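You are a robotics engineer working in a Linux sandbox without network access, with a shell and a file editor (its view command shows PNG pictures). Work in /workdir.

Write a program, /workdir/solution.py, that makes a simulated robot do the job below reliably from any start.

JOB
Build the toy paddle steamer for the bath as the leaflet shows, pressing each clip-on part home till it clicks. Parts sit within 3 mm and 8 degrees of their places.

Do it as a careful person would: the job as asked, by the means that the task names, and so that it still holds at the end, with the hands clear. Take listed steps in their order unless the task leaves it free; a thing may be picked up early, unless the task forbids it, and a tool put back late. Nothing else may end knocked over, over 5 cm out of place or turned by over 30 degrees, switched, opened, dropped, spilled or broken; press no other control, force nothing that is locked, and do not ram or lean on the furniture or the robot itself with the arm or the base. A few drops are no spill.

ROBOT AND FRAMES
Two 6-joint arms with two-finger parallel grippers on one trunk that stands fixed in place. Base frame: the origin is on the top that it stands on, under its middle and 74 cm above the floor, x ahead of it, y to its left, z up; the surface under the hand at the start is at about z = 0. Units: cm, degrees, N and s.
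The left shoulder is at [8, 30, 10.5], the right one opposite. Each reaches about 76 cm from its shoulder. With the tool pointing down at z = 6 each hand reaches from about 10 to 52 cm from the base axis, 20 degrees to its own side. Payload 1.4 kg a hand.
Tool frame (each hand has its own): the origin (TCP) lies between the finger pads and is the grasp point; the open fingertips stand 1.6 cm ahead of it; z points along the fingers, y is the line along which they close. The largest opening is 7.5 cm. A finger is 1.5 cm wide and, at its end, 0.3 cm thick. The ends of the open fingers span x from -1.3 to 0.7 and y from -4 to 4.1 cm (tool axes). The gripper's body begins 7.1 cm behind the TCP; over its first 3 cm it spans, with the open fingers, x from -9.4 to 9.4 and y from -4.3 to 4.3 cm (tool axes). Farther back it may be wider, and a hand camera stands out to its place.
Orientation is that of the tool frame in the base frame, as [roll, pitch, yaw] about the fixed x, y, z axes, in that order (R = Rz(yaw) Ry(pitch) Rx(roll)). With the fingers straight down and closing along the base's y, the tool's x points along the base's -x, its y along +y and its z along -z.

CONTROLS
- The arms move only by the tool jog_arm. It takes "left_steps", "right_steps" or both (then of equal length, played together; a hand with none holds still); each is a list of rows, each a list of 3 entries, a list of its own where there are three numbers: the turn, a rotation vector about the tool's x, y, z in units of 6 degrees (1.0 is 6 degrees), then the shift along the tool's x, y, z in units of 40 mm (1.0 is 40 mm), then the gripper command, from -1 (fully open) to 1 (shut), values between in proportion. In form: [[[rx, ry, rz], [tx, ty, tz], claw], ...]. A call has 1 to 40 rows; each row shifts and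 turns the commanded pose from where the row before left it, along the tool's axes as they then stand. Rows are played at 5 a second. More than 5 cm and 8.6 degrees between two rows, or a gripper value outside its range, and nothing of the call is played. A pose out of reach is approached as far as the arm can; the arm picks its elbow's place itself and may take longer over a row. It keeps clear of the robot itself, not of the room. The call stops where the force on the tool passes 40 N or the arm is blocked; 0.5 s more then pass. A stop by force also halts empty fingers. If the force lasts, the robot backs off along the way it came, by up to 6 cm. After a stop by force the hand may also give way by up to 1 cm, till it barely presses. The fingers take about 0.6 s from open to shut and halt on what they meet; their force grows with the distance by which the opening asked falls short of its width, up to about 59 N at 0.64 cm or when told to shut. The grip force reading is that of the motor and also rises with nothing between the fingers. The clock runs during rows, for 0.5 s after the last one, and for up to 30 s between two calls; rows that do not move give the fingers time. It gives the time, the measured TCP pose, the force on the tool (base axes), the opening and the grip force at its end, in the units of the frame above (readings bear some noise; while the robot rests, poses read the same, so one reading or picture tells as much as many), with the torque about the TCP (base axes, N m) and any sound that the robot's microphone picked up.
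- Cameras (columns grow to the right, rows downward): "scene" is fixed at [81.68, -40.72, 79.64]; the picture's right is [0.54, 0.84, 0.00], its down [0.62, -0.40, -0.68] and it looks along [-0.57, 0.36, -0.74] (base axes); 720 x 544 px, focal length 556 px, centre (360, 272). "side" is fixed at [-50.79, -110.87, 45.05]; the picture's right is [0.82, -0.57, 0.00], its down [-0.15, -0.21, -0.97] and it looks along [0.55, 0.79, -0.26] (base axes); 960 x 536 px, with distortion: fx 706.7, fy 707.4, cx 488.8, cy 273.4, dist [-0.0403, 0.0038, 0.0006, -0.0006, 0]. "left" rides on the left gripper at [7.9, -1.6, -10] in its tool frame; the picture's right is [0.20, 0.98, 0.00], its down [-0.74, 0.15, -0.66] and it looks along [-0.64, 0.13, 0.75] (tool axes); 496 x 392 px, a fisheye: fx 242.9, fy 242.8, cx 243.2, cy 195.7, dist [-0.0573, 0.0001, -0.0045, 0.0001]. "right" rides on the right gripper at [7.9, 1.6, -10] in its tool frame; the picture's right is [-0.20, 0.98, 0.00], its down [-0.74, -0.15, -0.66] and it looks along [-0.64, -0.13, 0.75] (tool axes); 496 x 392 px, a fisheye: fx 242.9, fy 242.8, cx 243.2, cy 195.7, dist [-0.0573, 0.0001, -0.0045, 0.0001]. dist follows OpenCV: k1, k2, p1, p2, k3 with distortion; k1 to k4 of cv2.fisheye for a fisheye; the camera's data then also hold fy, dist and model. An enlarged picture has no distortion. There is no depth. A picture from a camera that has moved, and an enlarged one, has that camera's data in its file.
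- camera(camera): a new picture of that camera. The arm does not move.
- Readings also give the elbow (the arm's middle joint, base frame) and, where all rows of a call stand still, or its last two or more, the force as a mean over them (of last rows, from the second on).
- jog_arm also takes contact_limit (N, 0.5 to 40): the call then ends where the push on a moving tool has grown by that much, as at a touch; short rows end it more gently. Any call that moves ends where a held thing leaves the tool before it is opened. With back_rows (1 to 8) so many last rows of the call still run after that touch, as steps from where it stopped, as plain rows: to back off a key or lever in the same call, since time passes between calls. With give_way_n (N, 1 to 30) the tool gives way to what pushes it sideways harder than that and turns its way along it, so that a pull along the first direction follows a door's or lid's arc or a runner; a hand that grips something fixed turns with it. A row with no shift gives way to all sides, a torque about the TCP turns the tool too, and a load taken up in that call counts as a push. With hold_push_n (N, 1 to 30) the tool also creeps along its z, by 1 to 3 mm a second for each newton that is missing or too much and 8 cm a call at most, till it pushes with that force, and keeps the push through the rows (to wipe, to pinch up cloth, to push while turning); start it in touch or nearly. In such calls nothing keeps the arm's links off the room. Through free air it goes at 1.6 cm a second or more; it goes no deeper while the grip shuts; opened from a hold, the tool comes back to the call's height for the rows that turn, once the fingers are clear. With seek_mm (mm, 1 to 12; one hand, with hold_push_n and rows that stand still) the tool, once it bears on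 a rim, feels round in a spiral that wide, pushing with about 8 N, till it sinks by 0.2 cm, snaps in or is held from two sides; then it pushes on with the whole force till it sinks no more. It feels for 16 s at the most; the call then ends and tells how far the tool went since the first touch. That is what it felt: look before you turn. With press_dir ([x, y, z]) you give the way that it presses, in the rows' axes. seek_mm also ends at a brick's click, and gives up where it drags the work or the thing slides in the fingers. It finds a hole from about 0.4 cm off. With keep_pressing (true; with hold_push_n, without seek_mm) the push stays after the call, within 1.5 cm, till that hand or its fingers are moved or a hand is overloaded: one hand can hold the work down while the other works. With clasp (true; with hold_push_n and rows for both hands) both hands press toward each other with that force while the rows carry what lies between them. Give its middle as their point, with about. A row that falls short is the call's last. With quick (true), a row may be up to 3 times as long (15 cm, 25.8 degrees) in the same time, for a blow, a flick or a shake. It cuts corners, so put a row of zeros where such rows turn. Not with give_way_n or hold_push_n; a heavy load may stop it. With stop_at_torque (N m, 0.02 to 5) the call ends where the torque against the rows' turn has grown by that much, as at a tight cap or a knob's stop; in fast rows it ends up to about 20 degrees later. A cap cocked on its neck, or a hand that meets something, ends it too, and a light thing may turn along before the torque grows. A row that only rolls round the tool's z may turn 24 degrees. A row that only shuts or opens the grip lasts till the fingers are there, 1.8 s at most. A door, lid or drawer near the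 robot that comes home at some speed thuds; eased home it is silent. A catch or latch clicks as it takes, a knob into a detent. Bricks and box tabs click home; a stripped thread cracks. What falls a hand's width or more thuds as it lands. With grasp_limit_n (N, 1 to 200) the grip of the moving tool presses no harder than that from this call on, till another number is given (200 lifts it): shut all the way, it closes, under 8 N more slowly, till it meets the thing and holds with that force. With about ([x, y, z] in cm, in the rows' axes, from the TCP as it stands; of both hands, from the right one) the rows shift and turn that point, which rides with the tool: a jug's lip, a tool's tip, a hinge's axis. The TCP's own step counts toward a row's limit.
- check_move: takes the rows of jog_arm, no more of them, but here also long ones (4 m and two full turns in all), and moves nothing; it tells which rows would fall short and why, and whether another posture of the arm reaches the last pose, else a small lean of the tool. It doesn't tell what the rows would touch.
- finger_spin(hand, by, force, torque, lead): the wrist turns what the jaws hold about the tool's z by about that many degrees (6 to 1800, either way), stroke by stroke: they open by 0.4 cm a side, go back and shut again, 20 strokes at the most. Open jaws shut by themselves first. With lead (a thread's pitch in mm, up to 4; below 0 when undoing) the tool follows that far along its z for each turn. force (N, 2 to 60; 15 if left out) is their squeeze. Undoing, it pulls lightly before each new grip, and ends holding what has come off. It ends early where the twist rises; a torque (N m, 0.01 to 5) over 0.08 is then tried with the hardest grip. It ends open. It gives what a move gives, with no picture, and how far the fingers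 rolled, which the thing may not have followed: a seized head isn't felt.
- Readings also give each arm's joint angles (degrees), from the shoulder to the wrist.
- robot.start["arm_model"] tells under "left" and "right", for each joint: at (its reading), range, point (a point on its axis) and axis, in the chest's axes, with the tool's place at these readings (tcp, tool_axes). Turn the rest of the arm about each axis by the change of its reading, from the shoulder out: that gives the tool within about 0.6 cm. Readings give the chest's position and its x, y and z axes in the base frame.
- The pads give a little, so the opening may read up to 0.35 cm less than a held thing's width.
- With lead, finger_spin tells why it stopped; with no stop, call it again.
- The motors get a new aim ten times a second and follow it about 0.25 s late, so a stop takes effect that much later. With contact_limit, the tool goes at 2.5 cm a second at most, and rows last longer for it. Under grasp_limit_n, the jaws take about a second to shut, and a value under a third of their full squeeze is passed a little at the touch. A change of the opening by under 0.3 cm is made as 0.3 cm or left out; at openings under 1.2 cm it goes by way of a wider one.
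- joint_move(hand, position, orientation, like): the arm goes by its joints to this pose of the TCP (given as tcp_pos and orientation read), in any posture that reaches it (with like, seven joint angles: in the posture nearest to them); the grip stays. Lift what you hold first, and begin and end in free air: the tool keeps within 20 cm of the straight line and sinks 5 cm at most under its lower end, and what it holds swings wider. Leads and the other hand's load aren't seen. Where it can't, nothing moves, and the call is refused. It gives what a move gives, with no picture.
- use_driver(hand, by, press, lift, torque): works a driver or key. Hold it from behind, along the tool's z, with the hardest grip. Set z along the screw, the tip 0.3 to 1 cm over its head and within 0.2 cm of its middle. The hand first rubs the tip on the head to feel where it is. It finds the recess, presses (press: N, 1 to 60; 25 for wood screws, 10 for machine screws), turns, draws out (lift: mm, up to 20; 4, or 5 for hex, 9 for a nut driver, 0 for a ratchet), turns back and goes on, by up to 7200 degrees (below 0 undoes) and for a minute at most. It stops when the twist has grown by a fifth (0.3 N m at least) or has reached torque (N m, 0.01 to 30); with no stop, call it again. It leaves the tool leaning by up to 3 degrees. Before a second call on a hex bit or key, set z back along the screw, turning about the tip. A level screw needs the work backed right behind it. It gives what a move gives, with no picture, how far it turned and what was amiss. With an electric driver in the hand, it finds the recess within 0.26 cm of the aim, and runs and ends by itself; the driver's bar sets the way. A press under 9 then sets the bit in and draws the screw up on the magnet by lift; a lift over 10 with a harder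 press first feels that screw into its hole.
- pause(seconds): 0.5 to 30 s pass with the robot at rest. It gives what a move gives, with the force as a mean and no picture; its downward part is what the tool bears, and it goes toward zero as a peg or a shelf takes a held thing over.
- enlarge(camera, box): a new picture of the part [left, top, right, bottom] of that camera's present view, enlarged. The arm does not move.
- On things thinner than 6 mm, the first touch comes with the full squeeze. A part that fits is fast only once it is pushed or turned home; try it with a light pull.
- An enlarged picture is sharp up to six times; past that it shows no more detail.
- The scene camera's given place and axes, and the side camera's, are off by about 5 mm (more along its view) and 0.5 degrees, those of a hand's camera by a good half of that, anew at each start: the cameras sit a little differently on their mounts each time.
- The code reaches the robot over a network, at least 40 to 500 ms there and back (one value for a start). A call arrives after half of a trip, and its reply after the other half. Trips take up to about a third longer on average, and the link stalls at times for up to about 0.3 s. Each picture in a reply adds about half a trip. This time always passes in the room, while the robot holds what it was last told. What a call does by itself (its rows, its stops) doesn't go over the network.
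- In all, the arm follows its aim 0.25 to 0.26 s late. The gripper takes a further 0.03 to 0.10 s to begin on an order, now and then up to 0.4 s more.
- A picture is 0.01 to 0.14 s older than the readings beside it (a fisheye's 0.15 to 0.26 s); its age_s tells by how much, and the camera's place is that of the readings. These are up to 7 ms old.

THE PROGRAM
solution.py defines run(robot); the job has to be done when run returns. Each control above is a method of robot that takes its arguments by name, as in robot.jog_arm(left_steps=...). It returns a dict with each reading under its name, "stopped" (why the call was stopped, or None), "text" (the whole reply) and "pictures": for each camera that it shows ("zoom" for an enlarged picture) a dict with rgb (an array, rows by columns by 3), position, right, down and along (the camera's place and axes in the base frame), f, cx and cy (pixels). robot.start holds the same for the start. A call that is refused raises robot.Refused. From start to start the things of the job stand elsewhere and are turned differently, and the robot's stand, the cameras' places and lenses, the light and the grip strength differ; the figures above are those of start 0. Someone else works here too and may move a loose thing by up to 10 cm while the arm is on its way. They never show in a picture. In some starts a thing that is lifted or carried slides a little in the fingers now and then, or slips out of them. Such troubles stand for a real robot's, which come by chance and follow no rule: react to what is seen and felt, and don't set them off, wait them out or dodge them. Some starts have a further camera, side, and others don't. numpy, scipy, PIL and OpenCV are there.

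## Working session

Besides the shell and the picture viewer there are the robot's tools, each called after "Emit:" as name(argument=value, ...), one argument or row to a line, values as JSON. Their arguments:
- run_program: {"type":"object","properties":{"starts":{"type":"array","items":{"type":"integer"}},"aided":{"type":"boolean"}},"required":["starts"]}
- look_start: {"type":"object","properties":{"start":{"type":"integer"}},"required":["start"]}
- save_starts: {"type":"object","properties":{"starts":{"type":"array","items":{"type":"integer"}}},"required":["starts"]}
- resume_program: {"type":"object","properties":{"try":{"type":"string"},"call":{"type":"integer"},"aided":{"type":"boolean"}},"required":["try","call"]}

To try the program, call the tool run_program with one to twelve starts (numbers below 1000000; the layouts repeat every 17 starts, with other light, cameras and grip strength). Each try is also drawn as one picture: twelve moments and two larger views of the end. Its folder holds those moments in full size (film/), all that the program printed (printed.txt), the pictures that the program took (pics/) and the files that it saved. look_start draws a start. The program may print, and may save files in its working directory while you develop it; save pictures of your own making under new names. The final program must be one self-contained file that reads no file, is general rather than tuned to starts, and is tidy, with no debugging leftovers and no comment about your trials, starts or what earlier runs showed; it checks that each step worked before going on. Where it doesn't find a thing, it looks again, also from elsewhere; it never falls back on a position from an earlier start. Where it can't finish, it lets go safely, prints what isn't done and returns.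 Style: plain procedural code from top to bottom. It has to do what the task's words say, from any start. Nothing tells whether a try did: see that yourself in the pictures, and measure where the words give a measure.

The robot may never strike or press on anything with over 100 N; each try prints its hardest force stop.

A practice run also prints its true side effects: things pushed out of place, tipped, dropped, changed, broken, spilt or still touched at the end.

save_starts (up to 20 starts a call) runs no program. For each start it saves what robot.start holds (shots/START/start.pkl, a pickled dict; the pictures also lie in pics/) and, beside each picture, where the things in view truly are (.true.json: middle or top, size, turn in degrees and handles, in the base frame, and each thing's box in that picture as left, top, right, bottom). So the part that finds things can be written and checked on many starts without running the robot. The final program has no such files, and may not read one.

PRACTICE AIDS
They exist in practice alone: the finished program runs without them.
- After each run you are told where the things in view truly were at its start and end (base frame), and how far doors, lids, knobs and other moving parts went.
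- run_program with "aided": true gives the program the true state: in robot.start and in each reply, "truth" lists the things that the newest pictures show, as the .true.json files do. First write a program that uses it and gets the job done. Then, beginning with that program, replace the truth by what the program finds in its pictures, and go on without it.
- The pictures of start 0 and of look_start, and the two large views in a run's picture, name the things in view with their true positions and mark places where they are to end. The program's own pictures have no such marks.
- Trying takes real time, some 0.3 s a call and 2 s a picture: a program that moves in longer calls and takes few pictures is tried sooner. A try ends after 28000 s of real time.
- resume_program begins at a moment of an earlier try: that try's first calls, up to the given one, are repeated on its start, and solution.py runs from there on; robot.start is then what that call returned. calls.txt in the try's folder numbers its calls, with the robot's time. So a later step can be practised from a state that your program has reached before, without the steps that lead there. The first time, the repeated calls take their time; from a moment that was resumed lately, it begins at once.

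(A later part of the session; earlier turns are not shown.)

```bash
cd /workdir; cat p/00_head.py p/25_parts.py p/40_arm.py p/45_room.py
```

```text
"""Builds the toy paddle steamer with two arms, guided by models of its parts that are fitted to camera pictures.

Lengths are in cm and angles in degrees. A pose is a 4x4 matrix. The boat's frame has x toward the bow and z up.
"""
import os
import time
from functools import cache

for _name in ("OPENBLAS_NUM_THREADS", "OMP_NUM_THREADS"):
    os.environ.setdefault(_name, "1")

import cv2
import numpy as np
from scipy.spatial import ConvexHull
from scipy.spatial.transform import Rotation

cv2.setNumThreads(1)


# ---------------------------------------------------------------- poses

def rx(a):
    c, s = np.cos(np.radians(a)), np.sin(np.radians(a))
    return np.array([[1, 0, 0], [0, c, -s], [0, s, c]])


def ry(a):
    c, s = np.cos(np.radians(a)), np.sin(np.radians(a))
    return np.array([[c, 0, s], [0, 1, 0], [-s, 0, c]])


def rz(a):
    c, s = np.cos(np.radians(a)), np.sin(np.radians(a))
    return np.array([[c, -s, 0], [s, c, 0], [0, 0, 1]])


def pose(R=None, p=(0, 0, 0)):
    T = np.eye(4)
    if R is not None:
        T[:3, :3] = R
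    T[:3, 3] = p
    return T


def shift(x, y, z):
    return pose(None, (x, y, z))


def inv(T):
    return pose(T[:3, :3].T, -T[:3, :3].T @ T[:3, 3])


def apply(T, points):
    return np.asarray(points, float) @ T[:3, :3].T + T[:3, 3]


def rot(vector):
    return Rotation.from_rotvec(vector).as_matrix()


def rotvec(R):
    return Rotation.from_matrix(R).as_rotvec()


def angle(R):
    return np.degrees(np.arccos(np.clip((np.trace(R[:3, :3]) - 1) / 2, -1, 1)))


def norm(v):
    return np.linalg.norm(v, axis=-1)


def unit(v):
    return np.asarray(v, float) / np.maximum(norm(v), 1e-12)[..., None]


def turn_between(a, b):
    """The smallest rotation that takes direction a to direction b."""
    axis = np.cross(a, b)
    if norm(axis) < 1e-9:
        return np.eye(3) if np.dot(a, b) > 0 else rot(np.pi * unit(np.cross(a, [0.6, 0.7, 0.4])))
    return rot(unit(axis) * np.arctan2(norm(axis), np.dot(a, b)))


def nudge(T, d, pivot):
    """T turned by the rotation vector d[:3] about the point pivot, and shifted by d[3:]."""
    R = rot(d[:3])
    return pose(R, pivot - R @ pivot + d[3:]) @ T


def difference(T, T0, local):
    """The turn and the shift of the body's point local that lead from T0 to T."""
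    return np.r_[rotvec(T[:3, :3] @ T0[:3, :3].T), apply(T, local) - apply(T0, local)]


SHAPES = {name: mesh(solids) for name, solids in dict(
    hull=hull_shape(), deck=deck_shape(), motor=motor_shape(), ballast=ballast_shape(), shaft=shaft_shape(),
    mast=mast_shape(), lantern=lantern_shape(), barrel=barrel_shape(), knob=knob_shape(), cabin=cabin_shape(),
    guard=guard_shape(), wheelhouse=wheelhouse_shape(), funnel=funnel_shape(), ring=ring_shape(), roof=roof_shape(),
    basket=basket_shape(), flag=flag_shape(), board=board_shape()).items()}
FINGERS = {1: mesh(finger_shape()), -1: mesh(mirrored(*finger_shape())[3:])}
PALM = mesh([box(-9.6, 2.0, -4.4, 4.4, -9, -5.9, "hand")])
ROUND = ("mast", "lantern", "barrel", "funnel", "ring", "roof", "basket")
HERE = np.eye(4)
UP = np.array([0, 0, 1.0])
BOARD_TOP = 0.9

# The leaflet's steps in their order: the part, what takes it, its seat in the boat's frame,
# and how far above the seat it comes free.
LEAFLET = [dict(zip(("kind", "onto", "seat", "entry"), step)) for step in (
    ("motor", "hull", (-6.9, 0, 0.5), 0.62), ("ballast", "hull", (3.5, 0, 0.5), 0.62),
    ("shaft", "hull", (-0.5, 0, 3.05), 1.1),
    ("deck", "hull", (0, 0, 3.96), 1.84),
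    ("mast", "hull", (9.5, 0, 4.36), 1.19), ("lantern", "hull", (-10.9, 0, 4.36), 1.19),
    ("barrel", "deck", (6.98, 0, 4.36), 0.5), ("knob", "motor", (-6.9, 0, 4.6), 1.2),
    ("cabin", "deck", (0.4, 0, 4.36), 1.16),
    ("guard", "deck", (-0.5, 5.5, 4.36), 0.69), ("guard", "deck", (-0.5, -5.5, 4.36), 0.69),
    ("wheelhouse", "cabin", (3.5, 0, 7.34), 0.7),
    ("funnel", "cabin", (0.1, 0, 7.34), 1.02), ("funnel", "cabin", (-2.9, 0, 7.34), 1.02),
    ("ring", "guard", (-0.5, 5.5, 6.44), 0.9), ("ring", "guard", (-0.5, -5.5, 6.44), 0.9),
    ("roof", "wheelhouse", (3.5, 0, 9.72), 0.61),
    ("basket", "mast", (9.5, 0, 9.86), 3.69), ("flag", "mast", (9.5, 0, 12.35), 1.2))]


# ---------------------------------------------------------------- the arms

# A posture holds the angles of the base, shoulder and elbow and of the wrist's pitch, sway and roll.
SIDE = dict(left=1, right=-1)
LOWEST = np.array([-140, -80, -70, -87, -87, -117])
HIGHEST = np.array([140, 115, 82, 87, 87, 117])
LINKS = np.array([(0, 0, 0), (2, 0, 0), (0, 0, 26.4), (24.5, 0, 6), (7.4, 0, 0), (0, 0, 0)])
AXES = (2, 1, 1, 1, 2, 0)
TOOL = pose(ry(90), (16.63, 0, -4.4))
WIDEST = 7.5

# The errors of an arm's readings: joint offsets, the shoulder's pose, a part that passes as the arm moves on,
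# and the pose of the camera's mount about the fingertips. Turns are in radians.
OFFSETS, FOOT, PASSING, MOUNT = (slice(k, k + 6) for k in range(0, 24, 6))
DOUBT = np.r_[[0.04] * 6, [0.01] * 3, 2.5, 2.5, 0.2, [0.0025] * 3, [0.06] * 3, [0.006] * 3, [0.05] * 3]


def chain(q):
    """The frames of the six joints and of the tool, seen from the shoulder, for one posture or many."""
    q, T, frames = np.radians(q), HERE, []
    for j, axis in enumerate(AXES):
        a, b = (axis + 1) % 3, (axis + 2) % 3
        M = np.zeros(q.shape[:-1] + (4, 4)) + pose(None, LINKS[j])
        M[..., a, a] = M[..., b, b] = np.cos(q[..., j])
        M[..., b, a] = np.sin(q[..., j])
        M[..., a, b] = -M[..., b, a]
        T = T @ M
        frames.append(T)
    return np.stack(frames + [T @ TOOL], -3)


def solve(T):
    """The postures that put the tool at the poses T, seen from the shoulder; they pass a limit where none does."""
    R = T[..., :3, :3] @ TOOL[:3, :3].T
    x, y, z = np.moveaxis(T[..., :3, 3] - R @ TOOL[:3, 3], -1, 0)
    base = np.arctan2(y, x)
    c, s = np.cos(base)[..., None], np.sin(base)[..., None]
    ahead, aside = c * R[..., 0, :] + s * R[..., 1, :], c * R[..., 1, :] - s * R[..., 0, :]
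    pitch = np.arctan2(-R[..., 2, 0], ahead[..., 0])
    u, v = np.hypot(x, y) - LINKS[1, 0] - LINKS[4, 0] * np.cos(pitch), z + LINKS[4, 0] * np.sin(pitch)
    upper, lower, far = norm(LINKS[2]), norm(LINKS[3]), np.hypot(u, v)
    shoulder = np.arctan2(u, v) - np.arccos(np.clip((upper ** 2 + far ** 2 - lower ** 2) / (2 * upper * far), -1, 1))
    forearm = (np.arctan2(upper * np.cos(shoulder) - v, u - upper * np.sin(shoulder))
               + np.arctan2(LINKS[3, 2], LINKS[3, 0]))
    return np.degrees(np.stack([base, shoulder, forearm - shoulder, pitch - forearm,
                                np.arcsin(np.clip(aside[..., 0], -1, 1)),
                                np.arctan2(-aside[..., 2], aside[..., 1])], -1))


def own_side(arm, q):
    """A posture of the left arm, mirrored if the arm is the right one."""
    return q * np.array([SIDE[arm["hand"]], 1, 1, 1, SIDE[arm["hand"]], SIDE[arm["hand"]]], float)


def leeway(q):
    """How far the postures lie inside the joints' limits."""
    return np.minimum(q - LOWEST, HIGHEST - q).min(-1)


def slip(d):
    return pose(rot(d[:3]), d[3:])


def tool_reading(hand, reply):
    R = Rotation.from_euler("xyz", reply[hand + "_orientation"], degrees=True).as_matrix()
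    return pose(R, reply[hand + "_tcp_pos"])


def make_arm(world, robot, hand):
    lens = robot.start["pictures"][hand]
    arm = dict(world=world, robot=robot, hand=hand, shoulder=shift(6, 30 * SIDE[hand], 10.5), errors=np.zeros(24),
               doubt=np.diag(DOUBT ** 2), lens=lens, held=None, located=False, opening=WIDEST,
               camera=inv(tool_reading(hand, robot.start)) @ given_camera(lens))
    read(arm, robot.start)
    arm["aim"] = arm["q"]
    return arm


def read(arm, reply):
    """Takes in the readings of a reply."""
    hand = arm["hand"]
    q = solve(inv(arm["shoulder"]) @ tool_reading(hand, reply))
    keep = np.ones(24)
    keep[PASSING] = np.exp(-norm(q - arm.get("q", q)) / 40)
    arm["errors"] = arm["errors"] * keep
    arm["doubt"] = arm["doubt"] * np.outer(keep, keep) + np.diag((1 - keep ** 2) * DOUBT ** 2)
    arm.update(q=q, gap=reply[hand + "_finger_gap"], force=np.array(reply[hand + "_wrist_force"]), reply=reply, moved=True)


def frames_of(arm, q=None, errors=None):
    """Where the joints and the tool truly are, at the present posture or at others."""
    errors = arm["errors"] if errors is None else errors
    frames = arm["shoulder"] @ slip(errors[FOOT]) @ chain((arm["q"] if q is None else q) + np.degrees(errors[OFFSETS]))
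    frames[..., 6, :, :] = frames[..., 6, :, :] @ slip(errors[PASSING])
    return frames


def tool(arm, q=None):
    return frames_of(arm, q)[..., 6, :, :]


def mount(arm, errors=None):
    """The camera's pose in the tool's frame."""
    return slip((arm["errors"] if errors is None else errors)[MOUNT]) @ arm["camera"]


def posture(arm, T):
    """The joint readings at which the tool truly is at the poses T."""
    errors = arm["errors"]
    return (solve(inv(arm["shoulder"] @ slip(errors[FOOT])) @ T @ inv(slip(errors[PASSING])))
            - np.degrees(errors[OFFSETS]))


def jacobian(arm, point, q=None):
    """How a point that rides with the tool moves, in cm for each radian of each joint."""
    frames = frames_of(arm, q)[..., :6, :, :]
    axes = np.stack([frames[..., j, :3, axis] for j, axis in enumerate(AXES)], -2)
    return np.swapaxes(np.cross(axes, point[..., None, :] - frames[..., :3, 3]), -1, -2)


def between(a, b, cm, degrees):
    """Postures from just after a up to b, so close that the tool shifts and turns by no more than this."""
    T = chain(np.linspace(a, b, 9))[:, 6]
    turn = np.degrees(norm(rotvec(np.swapaxes(T[:-1, :3, :3], 1, 2) @ T[1:, :3, :3])))
    count = int(np.ceil(8.2 * max(norm(np.diff(T[:, :3, 3], axis=0)).max() / cm, turn.max() / degrees, 0.01)))
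    return np.linspace(a, b, count + 1)[1:]


def jog(arm, postures, opening=None, cm=4.0, degrees=8.0, rest=1, **options):
    """Leads the arm's command through the postures, then holds it for rest rows. Tells whether it got there."""
    arm["opening"] = arm["opening"] if opening is None else float(np.clip(opening, 0, WIDEST))
    path = [arm["aim"]]
    for q in postures:
        path.extend(between(path[-1], np.clip(q, LOWEST - 1, HIGHEST + 1), cm, degrees))
    path += [path[-1]] * rest
    T, claw = chain(np.array(path))[:, 6], 1 - 2 * arm["opening"] / WIDEST
    steps = [inv(a) @ b for a, b in zip(T, T[1:])]
    rows = [[(np.degrees(rotvec(D[:3, :3])) / 6).tolist(), (D[:3, 3] / 4).tolist(), claw] for D in steps]
    for k in range(0, len(rows), 40):
        read(arm, arm["robot"].jog_arm(**{arm["hand"] + "_steps": rows[k:k + 40]}, **options))
        arm["world"]["clicks"] += "click" in arm["reply"]["text"]
        if arm["reply"]["stopped"]:
            arm["aim"] = arm["q"]
            return False
    arm["aim"] = path[-1]
    return True


# ---------------------------------------------------------------- keeping clear of things

CELL = 0.2
RINGS = np.array([0, 1, 2, 3, 5, 7, 10, 14, 19, 25, 32])
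CORNER, CELLS = np.array([-30.0, -85.0]), (525, 850)


@cache
def skin(kind):
    """Points close together all over a shape."""
    shape, chance = SHAPES[kind], np.random.default_rng(0)
    faces = np.repeat(shape["F"], np.ceil(shape["area"] / 0.007).astype(int), 0)
    points = (shape["V"][faces] * chance.dirichlet([1, 1, 1], len(faces))[:, :, None]).sum(1)
    return chance.permutation(np.vstack([points, shape["V"]]))


def cells(corner, shape, points):
    ij = np.clip(((points[..., :2] - corner) / CELL).astype(int), 0, np.array(shape[:2]) - 1)
    return ij[..., 0], ij[..., 1]


def pile(corner, heights, points):
    np.maximum.at(heights, cells(corner, heights.shape, points), points[:, 2].astype(np.float32))


def make_field(corner, heights):
    """For each cell of a height map, the greatest heights within rings of growing size."""
    layers = [heights]
    for k in range(1, RINGS[-1] + 1):
        heights = cv2.dilate(heights, cv2.getStructuringElement(cv2.MORPH_CROSS if k % 2 else cv2.MORPH_RECT, (3, 3)))
        if k in RINGS:
            layers.append(heights)
    return dict(corner=corner, layers=np.stack(layers, -1))


def clearance(field, centres, radii):
    """The least gap between each set of balls and the things of the field."""
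    above = centres[..., 2:].astype(np.float32) - field["layers"][cells(field["corner"], field["layers"].shape, centres)]
    across = (np.r_[0, RINGS[:-1] + 0.5] * CELL).astype(np.float32)
    distance = np.sqrt((np.maximum(above, 0) ** 2 + across ** 2).min(-1)) + np.minimum(above[..., 0], 0)
    return (np.minimum(distance, RINGS[-1] * CELL) - radii).min(-1)


def fixed_heights(world):
    """The height map of the table with the board, the leaflet's stand and the robot's own feet."""
    boat, xy = world["boat"], CORNER + CELL * (np.moveaxis(np.indices(CELLS), 0, -1) + 0.5)
    x, y = np.moveaxis((xy - boat[:2, 3]) @ boat[:2, :2], -1, 0)
    low, high = SHAPES["board"]["V"].min(0), SHAPES["board"]["V"].max(0)
    heights = np.where((x > low[0]) & (x < high[0]) & (y > low[1]) & (y < high[1]), BOARD_TOP, 0).astype(np.float32)
    pile(CORNER, heights, apply(boat, skin("board")))
    leaflet = (np.abs(x) < 24) & (y > 9.5)
    heights[leaflet] = np.minimum(1.7 * (y[leaflet] - 9), 34)
    left, right = (frames_of(arm)[0, :2, 3] for arm in world["arms"].values())
    across = unit(left - right)
    xy = (xy - (left + right) / 2) @ np.array([(across[1], -across[0]), across]).T + (6, 0)
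    for side in SIDE.values():
        heights[(np.abs(xy - (6, 30 * side)) < (4.2, 10.2)).all(-1)] = 2
        heights[norm(xy - (6, 30 * side)) < 5] = 15
    heights[norm(xy) < 5.6] = 12
    heights[(np.abs(xy + (10, 0)) < (13, 3)).all(-1)] = 99
    return heights


def room(world, without=None, step=None):
    """The field of all that stands on the table, but for one part; with a step, as it will be when that is due."""
    heights = world["ground"].copy()
    earlier = LEAFLET[:LEAFLET.index(step)] if step else []
    for kind, T in ([(s["kind"], seat_of(world, s)) for s in earlier]
                    + [(part["kind"], part["T"]) for part in world["parts"] if part is not without]):
        if T is not None:
            pile(CORNER, heights, apply(T, skin(kind)))
    return make_field(CORNER, heights)


def own_field(kind, T, floor):
    """The field of one part alone, on a floor of this height."""
    reach = SHAPES[kind]["radius"] + 7
    corner = apply(T, SHAPES[kind]["middle"])[:2] - reach
    heights = np.full((int(2 * reach / CELL),) * 2, floor, np.float32)
    pile(corner, heights, apply(T, skin(kind)))
    return make_field(corner, heights)


def hand_balls():
    """Balls that fill the hand, fingertips first: x, y, z, radius and the share of the opening that they move by."""
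    balls = []
    for below in (0.12, 0.45, 0.85, 1.35, 2.0, 2.8, 3.7, 4.8, 6.0, 7.2):
        z = FINGER[0, 0] - below
        back, front, inner, outer = (np.interp(-z, -FINGER[:, 0], column) for column in FINGER[:, 1:].T)
        r = (outer - inner) / 2
        for x in np.linspace(back + r, front - r, int(np.clip((front - back) / (4 * r) + 1.5, 4, 5))):
            balls += [(x, side * (inner + r), z, r, side / 2) for side in (1, -1)]
    balls += [(-8.9, side * 1.3, -6.6, 1.2, side / 2) for side in (1, -1)]
    balls += [(x, y, -7.7, 1.8, 0) for x in (-8.3, -5.5, -2.7, 0.1) for y in (-3, -1, 1, 3)]
    balls += [(-4.4, 0, z, 3.6, 0) for z in (-11, -14.5)]
    balls += [(x, y, z, r, 0) for x, z, r in ((8.8, -11.2, 2.1), (5.5, -12.5, 1.2), (2, -12.5, 1.2)) for y in (-1.5, 1.5)]
    return np.array(balls)


HAND = hand_balls()


def hand_clearance(field, T, opening, balls=HAND):
    """The clearance of the hand at each of the poses T."""
    local = balls[:, :3] + np.multiply.outer(np.multiply.outer(opening, balls[:, 4]), [0, 1, 0])
    return clearance(field, local @ np.swapaxes(T[:, :3, :3], 1, 2) + T[:, None, :3, 3], balls[:, 3])


def arm_clearance(field, frames):
    """The clearance of the forearm and wrist from the field, and of the hand from its own upper arm."""
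    shoulder, elbow, wrist, hand = (frames[:, j, None, :3, 3] for j in (1, 2, 3, 4))
    balls = np.concatenate([elbow + np.linspace(0, 1, 5)[:, None] * (wrist - elbow), hand], 1)
    T = frames[:, 6]
    ends = np.array([(9, 0, -11), (0, 0, 0), (-8, 0, -7)]) @ np.swapaxes(T[:, :3, :3], 1, 2) + T[:, None, :3, 3]
    share = np.clip(((ends - shoulder) * (elbow - shoulder)).sum(-1, keepdims=True) / norm(LINKS[2]) ** 2, 0, 1)
    return np.minimum(clearance(field, balls, 4.8), norm(ends - shoulder - share * (elbow - shoulder)).min(1) - 7)


def clearance_at(arm, field, q, opening):
    """The clearance of the arm and of what it holds, at each of the postures q."""
    frames = frames_of(arm, q)
    T = frames[:, 6]
    gap = np.minimum(hand_clearance(field, T, opening), arm_clearance(field, frames))
    if arm["held"]:
        kind = arm["held"]["kind"]
        points = apply(arm["held"]["grip"], skin(kind)[:int(80 * SHAPES[kind]["radius"])])
        gap = np.minimum(gap, clearance(field, points @ np.swapaxes(T[:, :3, :3], 1, 2) + T[:, None, :3, 3], 0.1))
    return gap


def raised(arm, q, height):
    """A posture near q with the tool higher by about this much; the tool leans outward where it has to."""
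    for lean in (0, 1, 2, 3):
        T = shift(0, 0, height) @ tool(arm, q)
        T[:3, :3] = rot(-np.radians(lean * height) * frames_of(arm, q)[1, :3, 1]) @ T[:3, :3]
        if leeway(posture(arm, T)) > 0:
            return posture(arm, T)
    return q - [0, 1.3 * height, 0, 0, 0, 0]


def travel(world, arm, goal, opening=None):
    """Takes the arm to a posture by the lowest of some ways that keeps clear of everything."""
    field, start = room(world, arm["held"]), arm["aim"]
    width = arm["gap"] if arm["held"] else max(arm["gap"], opening or 0)
    ends = chain(np.array([start, goal]))[:, 6, :3, 3]
    room_at_ends = clearance_at(arm, field, np.array([start, goal]), width)
    margin = 1.2 if arm["located"] else 1.6
    ways = [[goal]] + [[raised(arm, start, a), raised(arm, goal, b), goal] for a, b in
                       ((2, 2), (5, 2), (2, 5), (5, 5), (10, 5), (5, 10), (10, 10), (16, 16))]
    ways += [[raised(arm, start, h), np.r_[start[0], -15, 15, 45, 0, start[5]], np.r_[goal[0], -15, 15, 45, 0, goal[5]],
              raised(arm, goal, h), goal] for h in (5, 12)]
    tried = []
    for way in ways:
        q = np.vstack([between(a, b, 0.8, 3) for a, b in zip([start] + way, way)])
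        away = norm(chain(q)[:, 6, None, :3, 3] - ends)
        needed = np.minimum(margin, (room_at_ends - 0.3 + 0.25 * away).min(1))
        tried.append(((clearance_at(arm, field, q, width) - needed).min(), way))
        if tried[-1][0] >= 0:
            break
    note("travel", arm["hand"], goal, len(tried), "short %.2f" % max(t[0] for t in tried))  #DEV
    return jog(arm, max(tried, key=lambda t: t[0])[1], opening)
```

```bash
cd /workdir; cat p/63_close.py p/65_hold.py
```

```text
# ---------------------------------------------------------------- seeing parts from close by

def refit(view, kind, T, prior, reach, others):
    """Fits a part that is expected at T; looks further afield if it is not there. Gives the fit, or nothing."""
    shape, point = SHAPES[kind], middle_of(kind, T)
    start = shift(*slide(view, [(shape, T)], others, reach)) @ T
    results = [fit([view], [(shape, HERE)], S, prior, r, others, mean=T) for S, r in ((T, 0.5 * reach), (start, 0.2))]
    result = max(results, key=lambda r: r["support"])
    if result["support"] < 0.6:
        found = search(view, kind, point, 2 * reach, lambda R: np.ones(len(R), bool), others, 0.7)
        if found["score"] > GOOD and found["support"] > result["support"] + 0.05:
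            result = found
    if result["points"] > 30:
        result = fit([view], [(shape, HERE)], result["T"], prior * 0.5, 0.06, others, count=500, rounds=2)
        result["T"] = nearest_twin(kind, result["T"], T)
    note("refit", kind, "support %.2f n %d" % (result["support"], result["points"]),  #DEV
         np.degrees(difference(result["T"], T, shape["middle"])[:3]), difference(result["T"], T, shape["middle"])[3:])  #DEV
    show("refit_" + kind, view, [(shape, result["T"])], others)  #DEV
    return result if result["support"] > 0.45 and result["points"] > 30 else None


def lose(part, T):
    """Forgets the pose of a part that isn't where it was thought to be, at T."""
    note("LOST", part["kind"])  #DEV
    part.update(T=None, seated=False, last=middle_of(part["kind"], T), failed=0)


def look_at(world, arm, part, reach):
    """Renews the pose of a loose part from where the hand is, or forgets it. Tells whether it was seen."""
    kind, others = part["kind"], jaws(arm) + bodies(world, part)
    view = hand_view(arm, middle_of(kind, part["T"]), SHAPES[kind]["radius"] + 2 * reach + 0.5)
    keep("at_" + kind, view, others, kind=kind, expected=part["T"], tool=tool(arm), reach=reach, boat=world["boat"])  #DEV
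    free = refit(view, kind, part["T"], spread(5, (reach, reach, 0.3)), reach, others)
    if free and kind == "ballast":
        free = right_side_up(view, free, others)
    if free:
        part["T"] = (rested(world, view, kind, free, others) or free)["T"]
        deeper = middle_of(kind, free["T"]) - middle_of(kind, part["T"])
        part["T"] = shift(*deeper * 0.5 * np.exp(-(norm(deeper) / 0.6) ** 2)) @ part["T"]
    elif shown(view, kind, part["T"], others) > 0.4:
        lose(part, part["T"])
    return bool(free)


def look_round(world, arm, point, without):
    """Takes the hand's bearings, and renews the poses of the loose parts next to the point that are in plain view."""
    view = hand_view(arm, point, 40)
    locate(world, arm, view, landmarks_of(world), point)
    for part in loose_parts(world):
        kind = part["kind"]
        if (part is not without and norm(apply(part["T"], skin(kind)[:200]) - point).min() < SHAPES[without["kind"]]["radius"] + 3
                and shown(view, kind, part["T"], jaws(arm) + bodies(world, part)) > 0.75):
            look_at(world, arm, part, 0.8)


def look_in_hand(world, arm):
    """Renews the pose of the held part in the hand. Tells whether it was seen there."""
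    part, T = arm["held"], tool(arm)
    kind, axes = part["kind"], np.kron(np.eye(2), T[:3, :3])
    point, line = apply(part["grip"], part["bite"][:3, 3]), part["grip"][:3, :3] @ part["bite"][:3, 1]
    square = np.r_[rotvec(turn_between(line, [0, np.sign(line[1]), 0])), 0, -point[1], 0]
    expected = T @ nudge(part["grip"], square, point)
    view, others = hand_view(arm, middle_of(kind, expected), SHAPES[kind]["radius"] + 1.2), jaws(arm)[:3] + bodies(world)
    keep("hand_" + kind, view, others, kind=kind, expected=expected, tool=T, gap=arm["gap"], bite=part["bite"], hand=arm["hand"])  #DEV
    result = arm["gap"] > 0.2 and refit(view, kind, expected, axes @ spread((0.2, 3, 0.2), (0.1, 0.04, 0.1)) @ axes.T, 0.4, others)
    if result:
        part["grip"] = inv(T) @ result["T"]
    return bool(result)


def boat_marks(world, without=None):
    return [(SHAPES[part["kind"]], part["T"]) for part in world["parts"] if part["seated"] and part is not without]


def settled(world, arm, view, part):
    """The pose that a seated part has within its play."""
    kind = part["kind"]
    prior = spread((1.5, 1.5, 0.1) if kind == "mast" else (0.3, 0.3, 1), (0.07, 0.07, 0.03))
    result = fit([view], [(SHAPES[kind], HERE)], part["T"], prior, 0.15, jaws(arm) + bodies(world, part), np.zeros(3),
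                 count=600, rounds=2)
    note("   settled", kind, "%.2f n %d" % (result["support"], result["points"]), np.degrees(difference(result["T"], part["T"], np.zeros(3))[:3]), difference(result["T"], part["T"], np.zeros(3))[3:])  #DEV
    return result["T"] if result["support"] > 0.45 else part["T"]


def look_at_boat(world, arm, base, point, radius, loaded=False):
    """Gives the move by which a seated part, the base, is seen off its nominal pose.

    The hand takes its bearings from the picture, unless it is loaded and bends; then the bend is part of the move.
    """
    view, move = hand_view(arm, point, radius), HERE
    marks = landmarks_of(world) if radius > 12 else boat_marks(world)
    if loaded:
        for reach in (0.5, 0.1):
            move = fit([view], marks, move, spread(1, 0.4), reach, jaws(arm), point, HERE, 600, 2)["T"]
        view["T"] = inv(move) @ view["T"]
    else:
        locate(world, arm, view, marks, point)
    return move @ settled(world, arm, view, base) @ inv(base["T"])


def right_side_up(view, result, others):
    """The ballast is nearly a cube: this is the best of its fits with each pair of faces as top and bottom."""
    shape, results = SHAPES["ballast"], [dict(result, support=result["support"] + 0.03)]
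    for R in (rx(90), ry(90)):
        T = result["T"] @ pose(R, shape["middle"] - R @ shape["middle"])
        results.append(fit([view], [(shape, HERE)], T, spread(5, 0.5), 0.3, others, count=500, rounds=4))
    note("   ballast sides", [(round(r["support"], 2), round(r["T"][2, 2], 2)) for r in results])  #DEV
    return max(results, key=lambda r: r["support"])


# ---------------------------------------------------------------- taking a part and setting it down

# The joints' stiffness in N cm for each radian, and turns that take up the play of those that a descent leaves alone.
STIFFNESS = np.array([28000, 28000, 25000, 930, 930, 930])
PLAY = np.array([0.7, 0, 0, 0, -1.3, 1.3])


def come_down(arm, goal, opening=None):
    """Brings the tool down onto a pose nearby with the play of each joint taken up the same way every time."""
    q = posture(arm, goal) + arm["lag"]
    high = raised(arm, q, RUN_UP)
    jog(arm, [high + PLAY, high + PLAY, high, *np.linspace(high, q, 5)[1:]], opening, cm=1.5, degrees=4)
    arm["lag"] += (arm["aim"] - arm["q"] - arm["lag"]) * (0.6 if arm["lag"].any() else 1)


def bear(arm, goal, point=None, force=0, cm=0.3):
    """Commands the tool to a pose, and beyond it so far that it bears down on a point with this force."""
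    q = posture(arm, goal)
    give = np.degrees(jacobian(arm, point, q).T @ (-force * UP) / STIFFNESS) if force else 0
    return jog(arm, [q + arm["lag"] + give], cm=cm, degrees=5 * cm, rest=0)


def feel_down(arm, goal, lowest, step=0.3):
    """Lowers the tool toward a pose, to this height above it at most. Tells whether it came to bear on something."""
    free, height = [min(arm["force"][2], 3), 1], tool(arm)[2, 3] - goal[2, 3]
    while height > lowest + 0.02:
        height = max(height - step, lowest)
        arrived = bear(arm, shift(0, 0, height) @ goal)
        off = tool(arm)[:3, 3] - goal[:3, 3]
        note("      down %.2f" % height, off, arm["force"])  #DEV
        if not arrived or arm["force"][2] > np.mean(free) + 3 or off[2] > height + 0.45:
            return True
        free.append(arm["force"][2])
    return False


def rise_by(arm, height):
    """Lifts the tool straight up."""
    steps = int(np.ceil(height / 1.5))
    return jog(arm, [raised(arm, arm["aim"], height * (k + 1) / steps) for k in range(steps)], cm=1.5, rest=0)


def clear_height(kind, T, hand):
    """How far the hand has to rise from its pose till the fingertips are above the part."""
    return np.clip(apply(T, SHAPES[kind]["V"])[:, 2].max() - apply(hand, HAND[:8, :3])[:, 2].min(), 0.6, 5) + 0.4


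def roomy(field, hand, width, least):
    """An opening that leaves room round a part of this width: generous, unless the fingers would then touch something."""
    openings = np.minimum(width + np.linspace(2.2, least, 5), WIDEST)
    gaps = hand_clearance(field, np.array([hand] * 5), openings)
    return openings[np.argmax(np.minimum(gaps, 0.5) + 0.25 * (openings - width))]


def distrust(move):
    """Makes the grasps like this move's dearer."""
    part, G = move["part"], grasps(move["part"]["kind"])[0]
    like = np.exp(((G[:, :3, :3] * move["grasp"][:3, :3]).sum((1, 2)) - 3) / 0.1)
    part["failed"] = part["failed"] + np.outer([2 if arm is move["arm"] else 1 for arm in move["arms"]], like)


def take(world, move):
    """Picks a part up as planned. Tells whether it is in the hand; if not, its pose is renewed or forgotten."""
    part, arm, width = move["part"], move["arm"], move["width"]
    kind, planned, goal = part["kind"], part["T"], move["start"] @ move["grasp"]
    over = clear_height(kind, planned, goal)
    make_way(world, arm)
    travel(world, arm, raised(arm, posture(arm, goal), over + 2.0), width + 2.5)
    arm["lag"] = np.zeros(6)
    look_round(world, arm, middle_of(kind, planned), part)
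    field = room(world, part)
    for k in range(4):
        seen = look_at(world, arm, part, 0.3 if k else 0.8)
        if part["T"] is None or not alike(kind, part["T"], planned, 1.0, 10):
            return False
        goal = nearest_twin(kind, part["T"], move["start"]) @ move["grasp"]
        opening = roomy(field, goal, width, ROOM_TO_TAKE)
        gap = hand_clearance(field, goal[None], np.array([opening]))[0]
        above = tool(arm, raised(arm, posture(arm, goal), over))
        note("   off", difference(tool(arm), above, np.zeros(3))[3:], "gap %.2f" % gap, "spare %.1f" % (opening - width), seen)  #DEV
        if gap < -0.2 or leeway(posture(arm, goal)) < -0.5:
            distrust(move)
            return False
        if k == 3 or k and norm(difference(tool(arm), above, np.zeros(3))[3:5]) < 0.1 + 0.08 * (opening - width):
            break
        come_down(arm, above, opening)
    if over > 1.2:
        jog(arm, [raised(arm, posture(arm, goal), h) + arm["lag"] for h in np.linspace(over, 0.8, 4)[1:]], cm=0.6, rest=0)
    if feel_down(arm, goal, 0, 0.45) and tool(arm)[2, 3] > goal[2, 3] + 0.55:
        note("BLOCKED on the way down")  #DEV
        rise_by(arm, over + 1)
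        distrust(move)
        return False
    if tool(arm)[2, 3] > goal[2, 3] + 0.1 and arm["force"][2] < 4:
        bear(arm, shift(0, 0, goal[2, 3] - tool(arm)[2, 3]) @ goal)
    note("at grasp", difference(tool(arm), goal, np.zeros(3))[3:], arm["force"])  #DEV
    before = inv(tool(arm)) @ goal @ inv(move["grasp"])
    jog(arm, [], width - 0.25, rest=2)
    jog(arm, [], 0, rest=2)
    note("closed", "gap %.2f width %.2f" % (arm["gap"], width), arm["reply"][arm["hand"] + "_gripper_force"], arm["force"])  #DEV
    part.update(T=None, grip=before, bite=move["grasp"])
    arm["held"] = part
    if abs(arm["gap"] - width) < 0.5:
        rise_by(arm, 2.5)
        if not still_held(world, arm, width):
            distrust(move)
            return False
        note("grip off plan", np.degrees(difference(part["grip"], inv(move["grasp"]), SHAPES[kind]["middle"])[:3]), difference(part["grip"], inv(move["grasp"]), SHAPES[kind]["middle"])[3:])  #DEV
        return True
    let_go(world, arm, max(arm["gap"], width))
    distrust(move)
    return False


def still_held(world, arm, width):
    """Looks at what the hand holds. Tells whether it is there; a part that has dropped out is forgotten."""
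    part = arm["held"]
    if look_in_hand(world, arm) or arm["gap"] > 0.4 * width:
        return True
    arm["held"] = None
    lose(part, tool(arm) @ part.pop("grip"))
    return False


def let_go(world, arm, width):
    """Opens the fingers and lifts them off the part."""
    part, field = arm["held"], room(world)
    part["T"], arm["held"] = tool(arm) @ part.pop("grip"), None
    jog(arm, [], roomy(field, tool(arm), width, ROOM_TO_LEAVE), rest=3)
    rise_by(arm, clear_height(part["kind"], part["T"], tool(arm)) + 0.8)


def holding(arm, end, height=0):
    """The tool's pose at which the held part is this high above the pose end."""
    return shift(0, 0, height) @ end @ inv(arm["held"]["grip"])


def held_off(arm, end):
    """The turn and the shift by which the held part lies off the pose end."""
    return difference(tool(arm) @ arm["held"]["grip"], end, np.zeros(3))


def suited(world, move):
    """The twin of the move's end that suits the grip as it really is, and whether the hand has room there."""
    arm, step, kind = move["arm"], move["step"], move["part"]["kind"]
    ends = move["end"] @ twins(kind)
    if kind in ROUND or kind == "shaft":
        spins = [pose(rot(np.radians(a) * np.eye(3)[1 if kind == "shaft" else 2])) for a in range(-14, 15, 2)]
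        ends = (ends[:, None] @ np.array(spins)).reshape(-1, 4, 4)
    tools, field = ends @ inv(arm["held"]["grip"]), room(world)
    openings = np.full(len(ends), move["width"] + ROOM_TO_LEAVE)
    planned = (move["end"] @ move["grasp"])[:3, :3]
    turn = np.sqrt(np.maximum(3 - (tools[:, :3, :3] * planned).sum((1, 2)), 0))
    gap = np.minimum(hand_clearance(field, tools, openings), 0.3)
    free = np.minimum(leeway(posture(arm, tools)), leeway(posture(arm, shift(0, 0, step["entry"] + HOVER if step else 1) @ tools)))
    k = np.argmin(turn - 3 * gap - 0.15 * np.minimum(free, 3) + 9 * ((gap < -0.15) | (free < -0.5)))
    note("   suited turn %.2f gap %.2f free %.1f" % (turn[k], gap[k], free[k]))  #DEV
    return ends[k], gap[k] > -0.15 and free[k] > -0.5


def set_down(world, move, end):
    """Sets the held part down on the table or board, at the pose end."""
    arm, part = move["arm"], move["part"]
    travel(world, arm, raised(arm, posture(arm, holding(arm, end)), 2.8))
    look_round(world, arm, end[:3, 3], part)
    if still_held(world, arm, move["width"]):
        arm["lag"], end = np.zeros(6), suited(world, dict(move, end=end, step=None))[0]
        come_down(arm, holding(arm, end, 1.0))
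        if feel_down(arm, holding(arm, end), -1.2, 0.25):
            bear(arm, shift(0, 0, -0.1) @ tool(arm))
        let_go(world, arm, move["width"])
        look_at(world, arm, part, 0.5)


# ---------------------------------------------------------------- putting a part on the boat

def base_of(world, step):
    """The seated part that takes the step's part."""
    seat = seat_of(world, step)[:3, 3]
    return min((part for part in world["parts"] if part["seated"] and part["kind"] == step["onto"]),
               key=lambda part: norm(part["T"][:3, 3] - seat))


def seek(arm):
    """Lets the tool feel round for the hole on whose rim it bears."""
    down = (inv(chain(arm["q"])[6]) @ chain(posture(arm, shift(0, 0, -0.3) @ tool(arm)))[6])[:3, 3]
    before = tool(arm)  #DEV
    jog(arm, [], rest=3, hold_push_n=9, seek_mm=4, press_dir=unit(down).tolist())
    note("   SEEK", (tool(arm) - before)[:3, 3], arm["force"], "tool z", tool(arm)[:3, 2])  #DEV
    arm["aim"] = arm["q"] + arm["lag"]


def next_aim(misses):
    """The offset from a seat that is likeliest to go in, after these offsets didn't."""
    grid = np.stack(np.meshgrid(*[np.linspace(-0.5, 0.5, 41)] * 2), -1).reshape(-1, 2)
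    odds = np.exp(-0.5 * (norm(grid) / 0.17) ** 2)
    for miss in misses:
        odds *= 1 - 0.6 * np.exp(-0.5 * (norm(grid - miss) / 0.1) ** 2)
    return grid[odds.argmax()]


def line_up(world, arm, step, end, aim):
    """Hovers the held part over the pose end, offset by aim. Gives the end as it is seen."""
    kind, entry, seen = step["kind"], step["entry"], end
    point, reach = end[:3, 3] + entry * UP, 0 if kind in ROUND else 0.5 * SHAPES[kind]["radius"]
    for k in range(6):
        come_down(arm, holding(arm, shift(*aim) @ seen, entry + HOVER + 0.4 * (not arm["lag"].any())))
        seen = look_at_boat(world, arm, base_of(world, step), point, max(8, SHAPES[kind]["radius"] + 4)) @ end
        off = held_off(arm, shift(*aim) @ seen)
        note("   align", np.degrees(off[:3]), off[3:] - (entry + HOVER) * UP, arm["force"], arm["lag"])  #DEV
        if norm(off[3:5]) + reach * abs(off[2]) < 0.07 + 0.015 * k and off[5] > entry - 0.1:
            break
    return seen


def fit_on(world, move, end):
    """Feeds the held part onto its pin or into its socket, presses it down and lets go. Tells whether it went on."""
    arm, part, step = move["arm"], move["part"], move["step"]
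    entry, base, radius = step["entry"], base_of(world, step), max(8, SHAPES[part["kind"]]["radius"] + 4)
    travel(world, arm, raised(arm, posture(arm, holding(arm, end)), entry + HOVER + RUN_UP + 0.5))
    look_at_boat(world, arm, base, end[:3, 3], 20)
    arm["lag"], bias, misses = np.zeros(6), np.zeros(3), []
    for _ in range(6):
        if not still_held(world, arm, move["width"]):
            return False
        end, fits = suited(world, dict(move, end=end))
        if not fits:
            break
        aim = bias + np.r_[next_aim([miss - bias[:2] for miss in misses]), 0]
        seen = shift(*aim) @ line_up(world, arm, step, end, aim)
        if entry > 1.5:
            feel_down(arm, holding(arm, seen), entry - 0.9) or feel_down(arm, holding(arm, seen), -0.8, 0.4)
        else:
            feel_down(arm, holding(arm, seen), -0.8)
        off = held_off(arm, look_at_boat(world, arm, base, end[:3, 3], radius, True) @ end)
        note("   touch", np.degrees(off[:3]), off[3:], "entry", entry, "aim", aim, arm["force"])  #DEV
        if misses and off[5] - bias[2] > max(0.55 * entry, entry - 0.35):
            seek(arm)
            off = held_off(arm, look_at_boat(world, arm, base, end[:3, 3], radius, True) @ end)
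            note("   sought", np.degrees(off[:3]), off[3:], arm["force"])  #DEV
            seen[:2, 3] -= held_off(arm, seen)[3:5] * -1
        if off[5] - bias[2] < max(0.55 * entry, entry - 0.35):
            for force in (6, 10, 14) if move["last"] else (4,):
                seen[2, 3] = end[2, 3] + min(off[5], 0.3)
                bear(arm, holding(arm, seen), seen[:3, 3], force)
                note("      press", force, held_off(arm, seen)[3:], arm["force"])  #DEV
            off = held_off(arm, look_at_boat(world, arm, base, end[:3, 3], radius, True) @ end)
            note("   pressed", np.degrees(off[:3]), off[3:])  #DEV
            if off[5] - bias[2] < 0.4:
                seen[2, 3] = end[2, 3] + off[5]
                bear(arm, holding(arm, seen))
                let_go(world, arm, move["width"])
                part["T"] = end
                return True
        elif abs(off[5] - entry) < 0.5:
            sight = end[:3, 3] + entry * UP - camera(arm)[:3, 3]
            bias += 0.6 * ((off[5] - entry) * sight / min(sight[2], -0.4 * norm(sight)) - bias)
        misses.append(off[3:5])
        note("MISS", part["kind"], len(misses), "bias", bias)  #DEV
        bear(arm, holding(arm, seen, entry + HOVER + 0.5), cm=0.6)
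    put_back(world, move)
    return False


def put_back(world, move):
    """Sets the held part down on a free spot, in a pose that the hand can give it."""
    arm, kind, field = move["arm"], move["part"]["kind"], room(world)
    ends = np.array([pose(rz(a), spot) @ rest @ twin for spot in free_spots(world, field, kind, None)
                     for rest in rests(kind) for a in range(0, 360, 30) for twin in twins(kind)[::1 + (kind in ROUND)]]
                    + [move["start"]])
    prices = hand_prices(arm, field, ends @ inv(arm["held"]["grip"]), np.full(len(ends), move["width"] + ROOM_TO_LEAVE), 2)
    prices[-1] = min(prices[-1], 99)
    note("PUT BACK", kind, prices.min())  #DEV
    distrust(move)
    set_down(world, move, ends[prices.argmin()])


def is_on(world, arm, part, seat):
    """Tells whether the part is seen on its seat; if not, its pose is renewed or forgotten."""
    kind, shape, others = part["kind"], SHAPES[part["kind"]], jaws(arm) + bodies(world, part)
    point = middle_of(kind, seat)
    locate(world, arm, hand_view(arm, point, max(9, shape["radius"] + 4)), boat_marks(world, part), point)
    view = hand_view(arm, point, shape["radius"] + 1.5)
    keep("on_" + kind, view, others, kind=kind, expected=seat, tool=tool(arm))  #DEV
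    free = refit(view, kind, seat, spread(4, 0.3), 0.4, others)
    near = max((fit([view], [(shape, HERE)], T, spread((1, 1, 15), (0.02, 0.02, 0.1)), 0.2, others, np.zeros(3), seat, 500)
                for T in [seat] + ([free["T"]] if free else [])), key=lambda r: r["support"])
    off, colour = difference(nearest_twin(kind, near["T"], seat), seat, np.zeros(3)), colour_match(view, shape, near["T"], others)[0]
    note("IS ON?", kind, "%.2f free %.2f colour %.2f" % (near["support"], free["support"] if free else 0, colour), np.degrees(off[:3]), off[3:])  #DEV
    plain = near["support"] > free["support"] - 0.12 if free else near["support"] + colour > 0.8
    if plain and norm(off[3:5]) < 0.3 and abs(off[5]) < 0.4 and np.degrees(norm(off[:3])) < 7:
        return True
    if free:
        part.update(T=free["T"], seated=False)
    else:
        lose(part, seat)
    return False


def carry(world, move):
    """Makes one planned move of a part, which is marked as seated if that brought it home."""
    part, arm = move["part"], move["arm"]
    part["moves"] += 1
    if not take(world, move):
        return
    end, fits = suited(world, move)
    if not fits:
        put_back(world, move)
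    elif not move["step"]:
        set_down(world, move, end)
    elif fit_on(world, move, end):
        part["seated"] = is_on(world, arm, part, part["T"]) and move["last"]
    if part["T"] is not None and not alike(part["kind"], part["T"], move["start"], 2, 20):
        part["failed"] = 0


# ---------------------------------------------------------------- pressing a part home with the fingertips

# Where a part is pressed from above, and the opening of the fingers for it.
PRESS = dict(motor=((0, 0, 3.2), 1.4), ballast=((0, 0, 2.39), 0), shaft=((0, 0, 0.85), 0), deck=((0.4, 0, 1.56), 0),
             mast=((0, 0, 9.19), 0), lantern=((0, 0, 3.9), 0), barrel=((0, 0, 2.59), 0), knob=((0, 0, 2.8), 0),
             cabin=((1.2, 0, 2.98), 0), guard=((0, 0, 2.98), 0), wheelhouse=((0, 0, 2.99), 0), funnel=((0, 0, 4.6), 1.45),
             ring=((0, 0, 0.79), 1.5), roof=((0, 0, 1.5), 0), basket=((0, 0, 1.5), 1.75), flag=((0, 0, 2.0), 0))
TIP = np.array([-0.05, 0, FINGER[0, 0]])


def press_home(world, part, choice=0):
    """Presses on a seated part ever harder, till it clicks. Tells whether it did."""
    local, opening = PRESS[part["kind"]]
    point, field, options = apply(part["T"], local), room(world, part), []
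    for arm in world["arms"].values():
        outward = np.degrees(np.arctan2(*(point - arm["shoulder"][:3, 3])[1::-1]))
        turns = [rz(outward) @ ry(90 - lean) @ rz(sway) @ rx(roll) @ TOOL[:3, :3]
                 for lean in range(0, 45, 4) for sway in (-10, 0, 10) for roll in range(-105, 106, 15)]
        tools = np.array([pose(R, point - R @ TIP) for R in turns])
        prices = (hand_prices(arm, field, tools, np.full(len(tools), opening), 2) + 2 * seating_prices(arm, tools, point)
                  + (3 + 20 * opening) * tools[:, 2, 1] ** 2)
        options += [(prices[k], arm, tools[k]) for k in np.argsort(prices)[:12:4] if prices[k] < np.inf]
    if not options:
        return False
    price, arm, goal = sorted(options, key=lambda option: option[0])[choice % len(options)]
    note("press plan", part["kind"], arm["hand"], price, "tool z", goal[:3, 2], posture(arm, goal))  #DEV
    make_way(world, arm)
    travel(world, arm, raised(arm, posture(arm, goal), 2.5), opening)
    arm["lag"], clicks = np.zeros(6), world["clicks"]
    seen = look_at_boat(world, arm, part, point, 20)
    for k in range(4):
        come_down(arm, shift(0, 0, 0.7) @ seen @ goal)
        seen = look_at_boat(world, arm, part, point, 8)
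        note("   align", (tool(arm) - seen @ goal)[:3, 3])  #DEV
        if norm((tool(arm) - seen @ goal)[:2, 3]) < 0.1 + 0.02 * k:
            break
    goal = shift(*apply(seen, point) - point) @ goal
    feel_down(arm, goal, -0.7)
    goal[2, 3] = tool(arm)[2, 3]
    for force in (8, 14, 20, 26, 31, 35):
        if world["clicks"] > clicks or not bear(arm, goal, apply(goal, TIP), force):
            break
        note("      press", force, (tool(arm) - goal)[:3, 3], arm["force"])  #DEV
    note("   pressed", (tool(arm) - look_at_boat(world, arm, part, point, 8, True) @ goal)[:3, 3])  #DEV
    bear(arm, shift(0, 0, 0.3) @ goal, cm=0.5)
    rise_by(arm, 2.5)
    is_on(world, arm, part, part["T"]); part["seated"] = part["T"] is not None  #DEV
    return world["clicks"] > clicks
```

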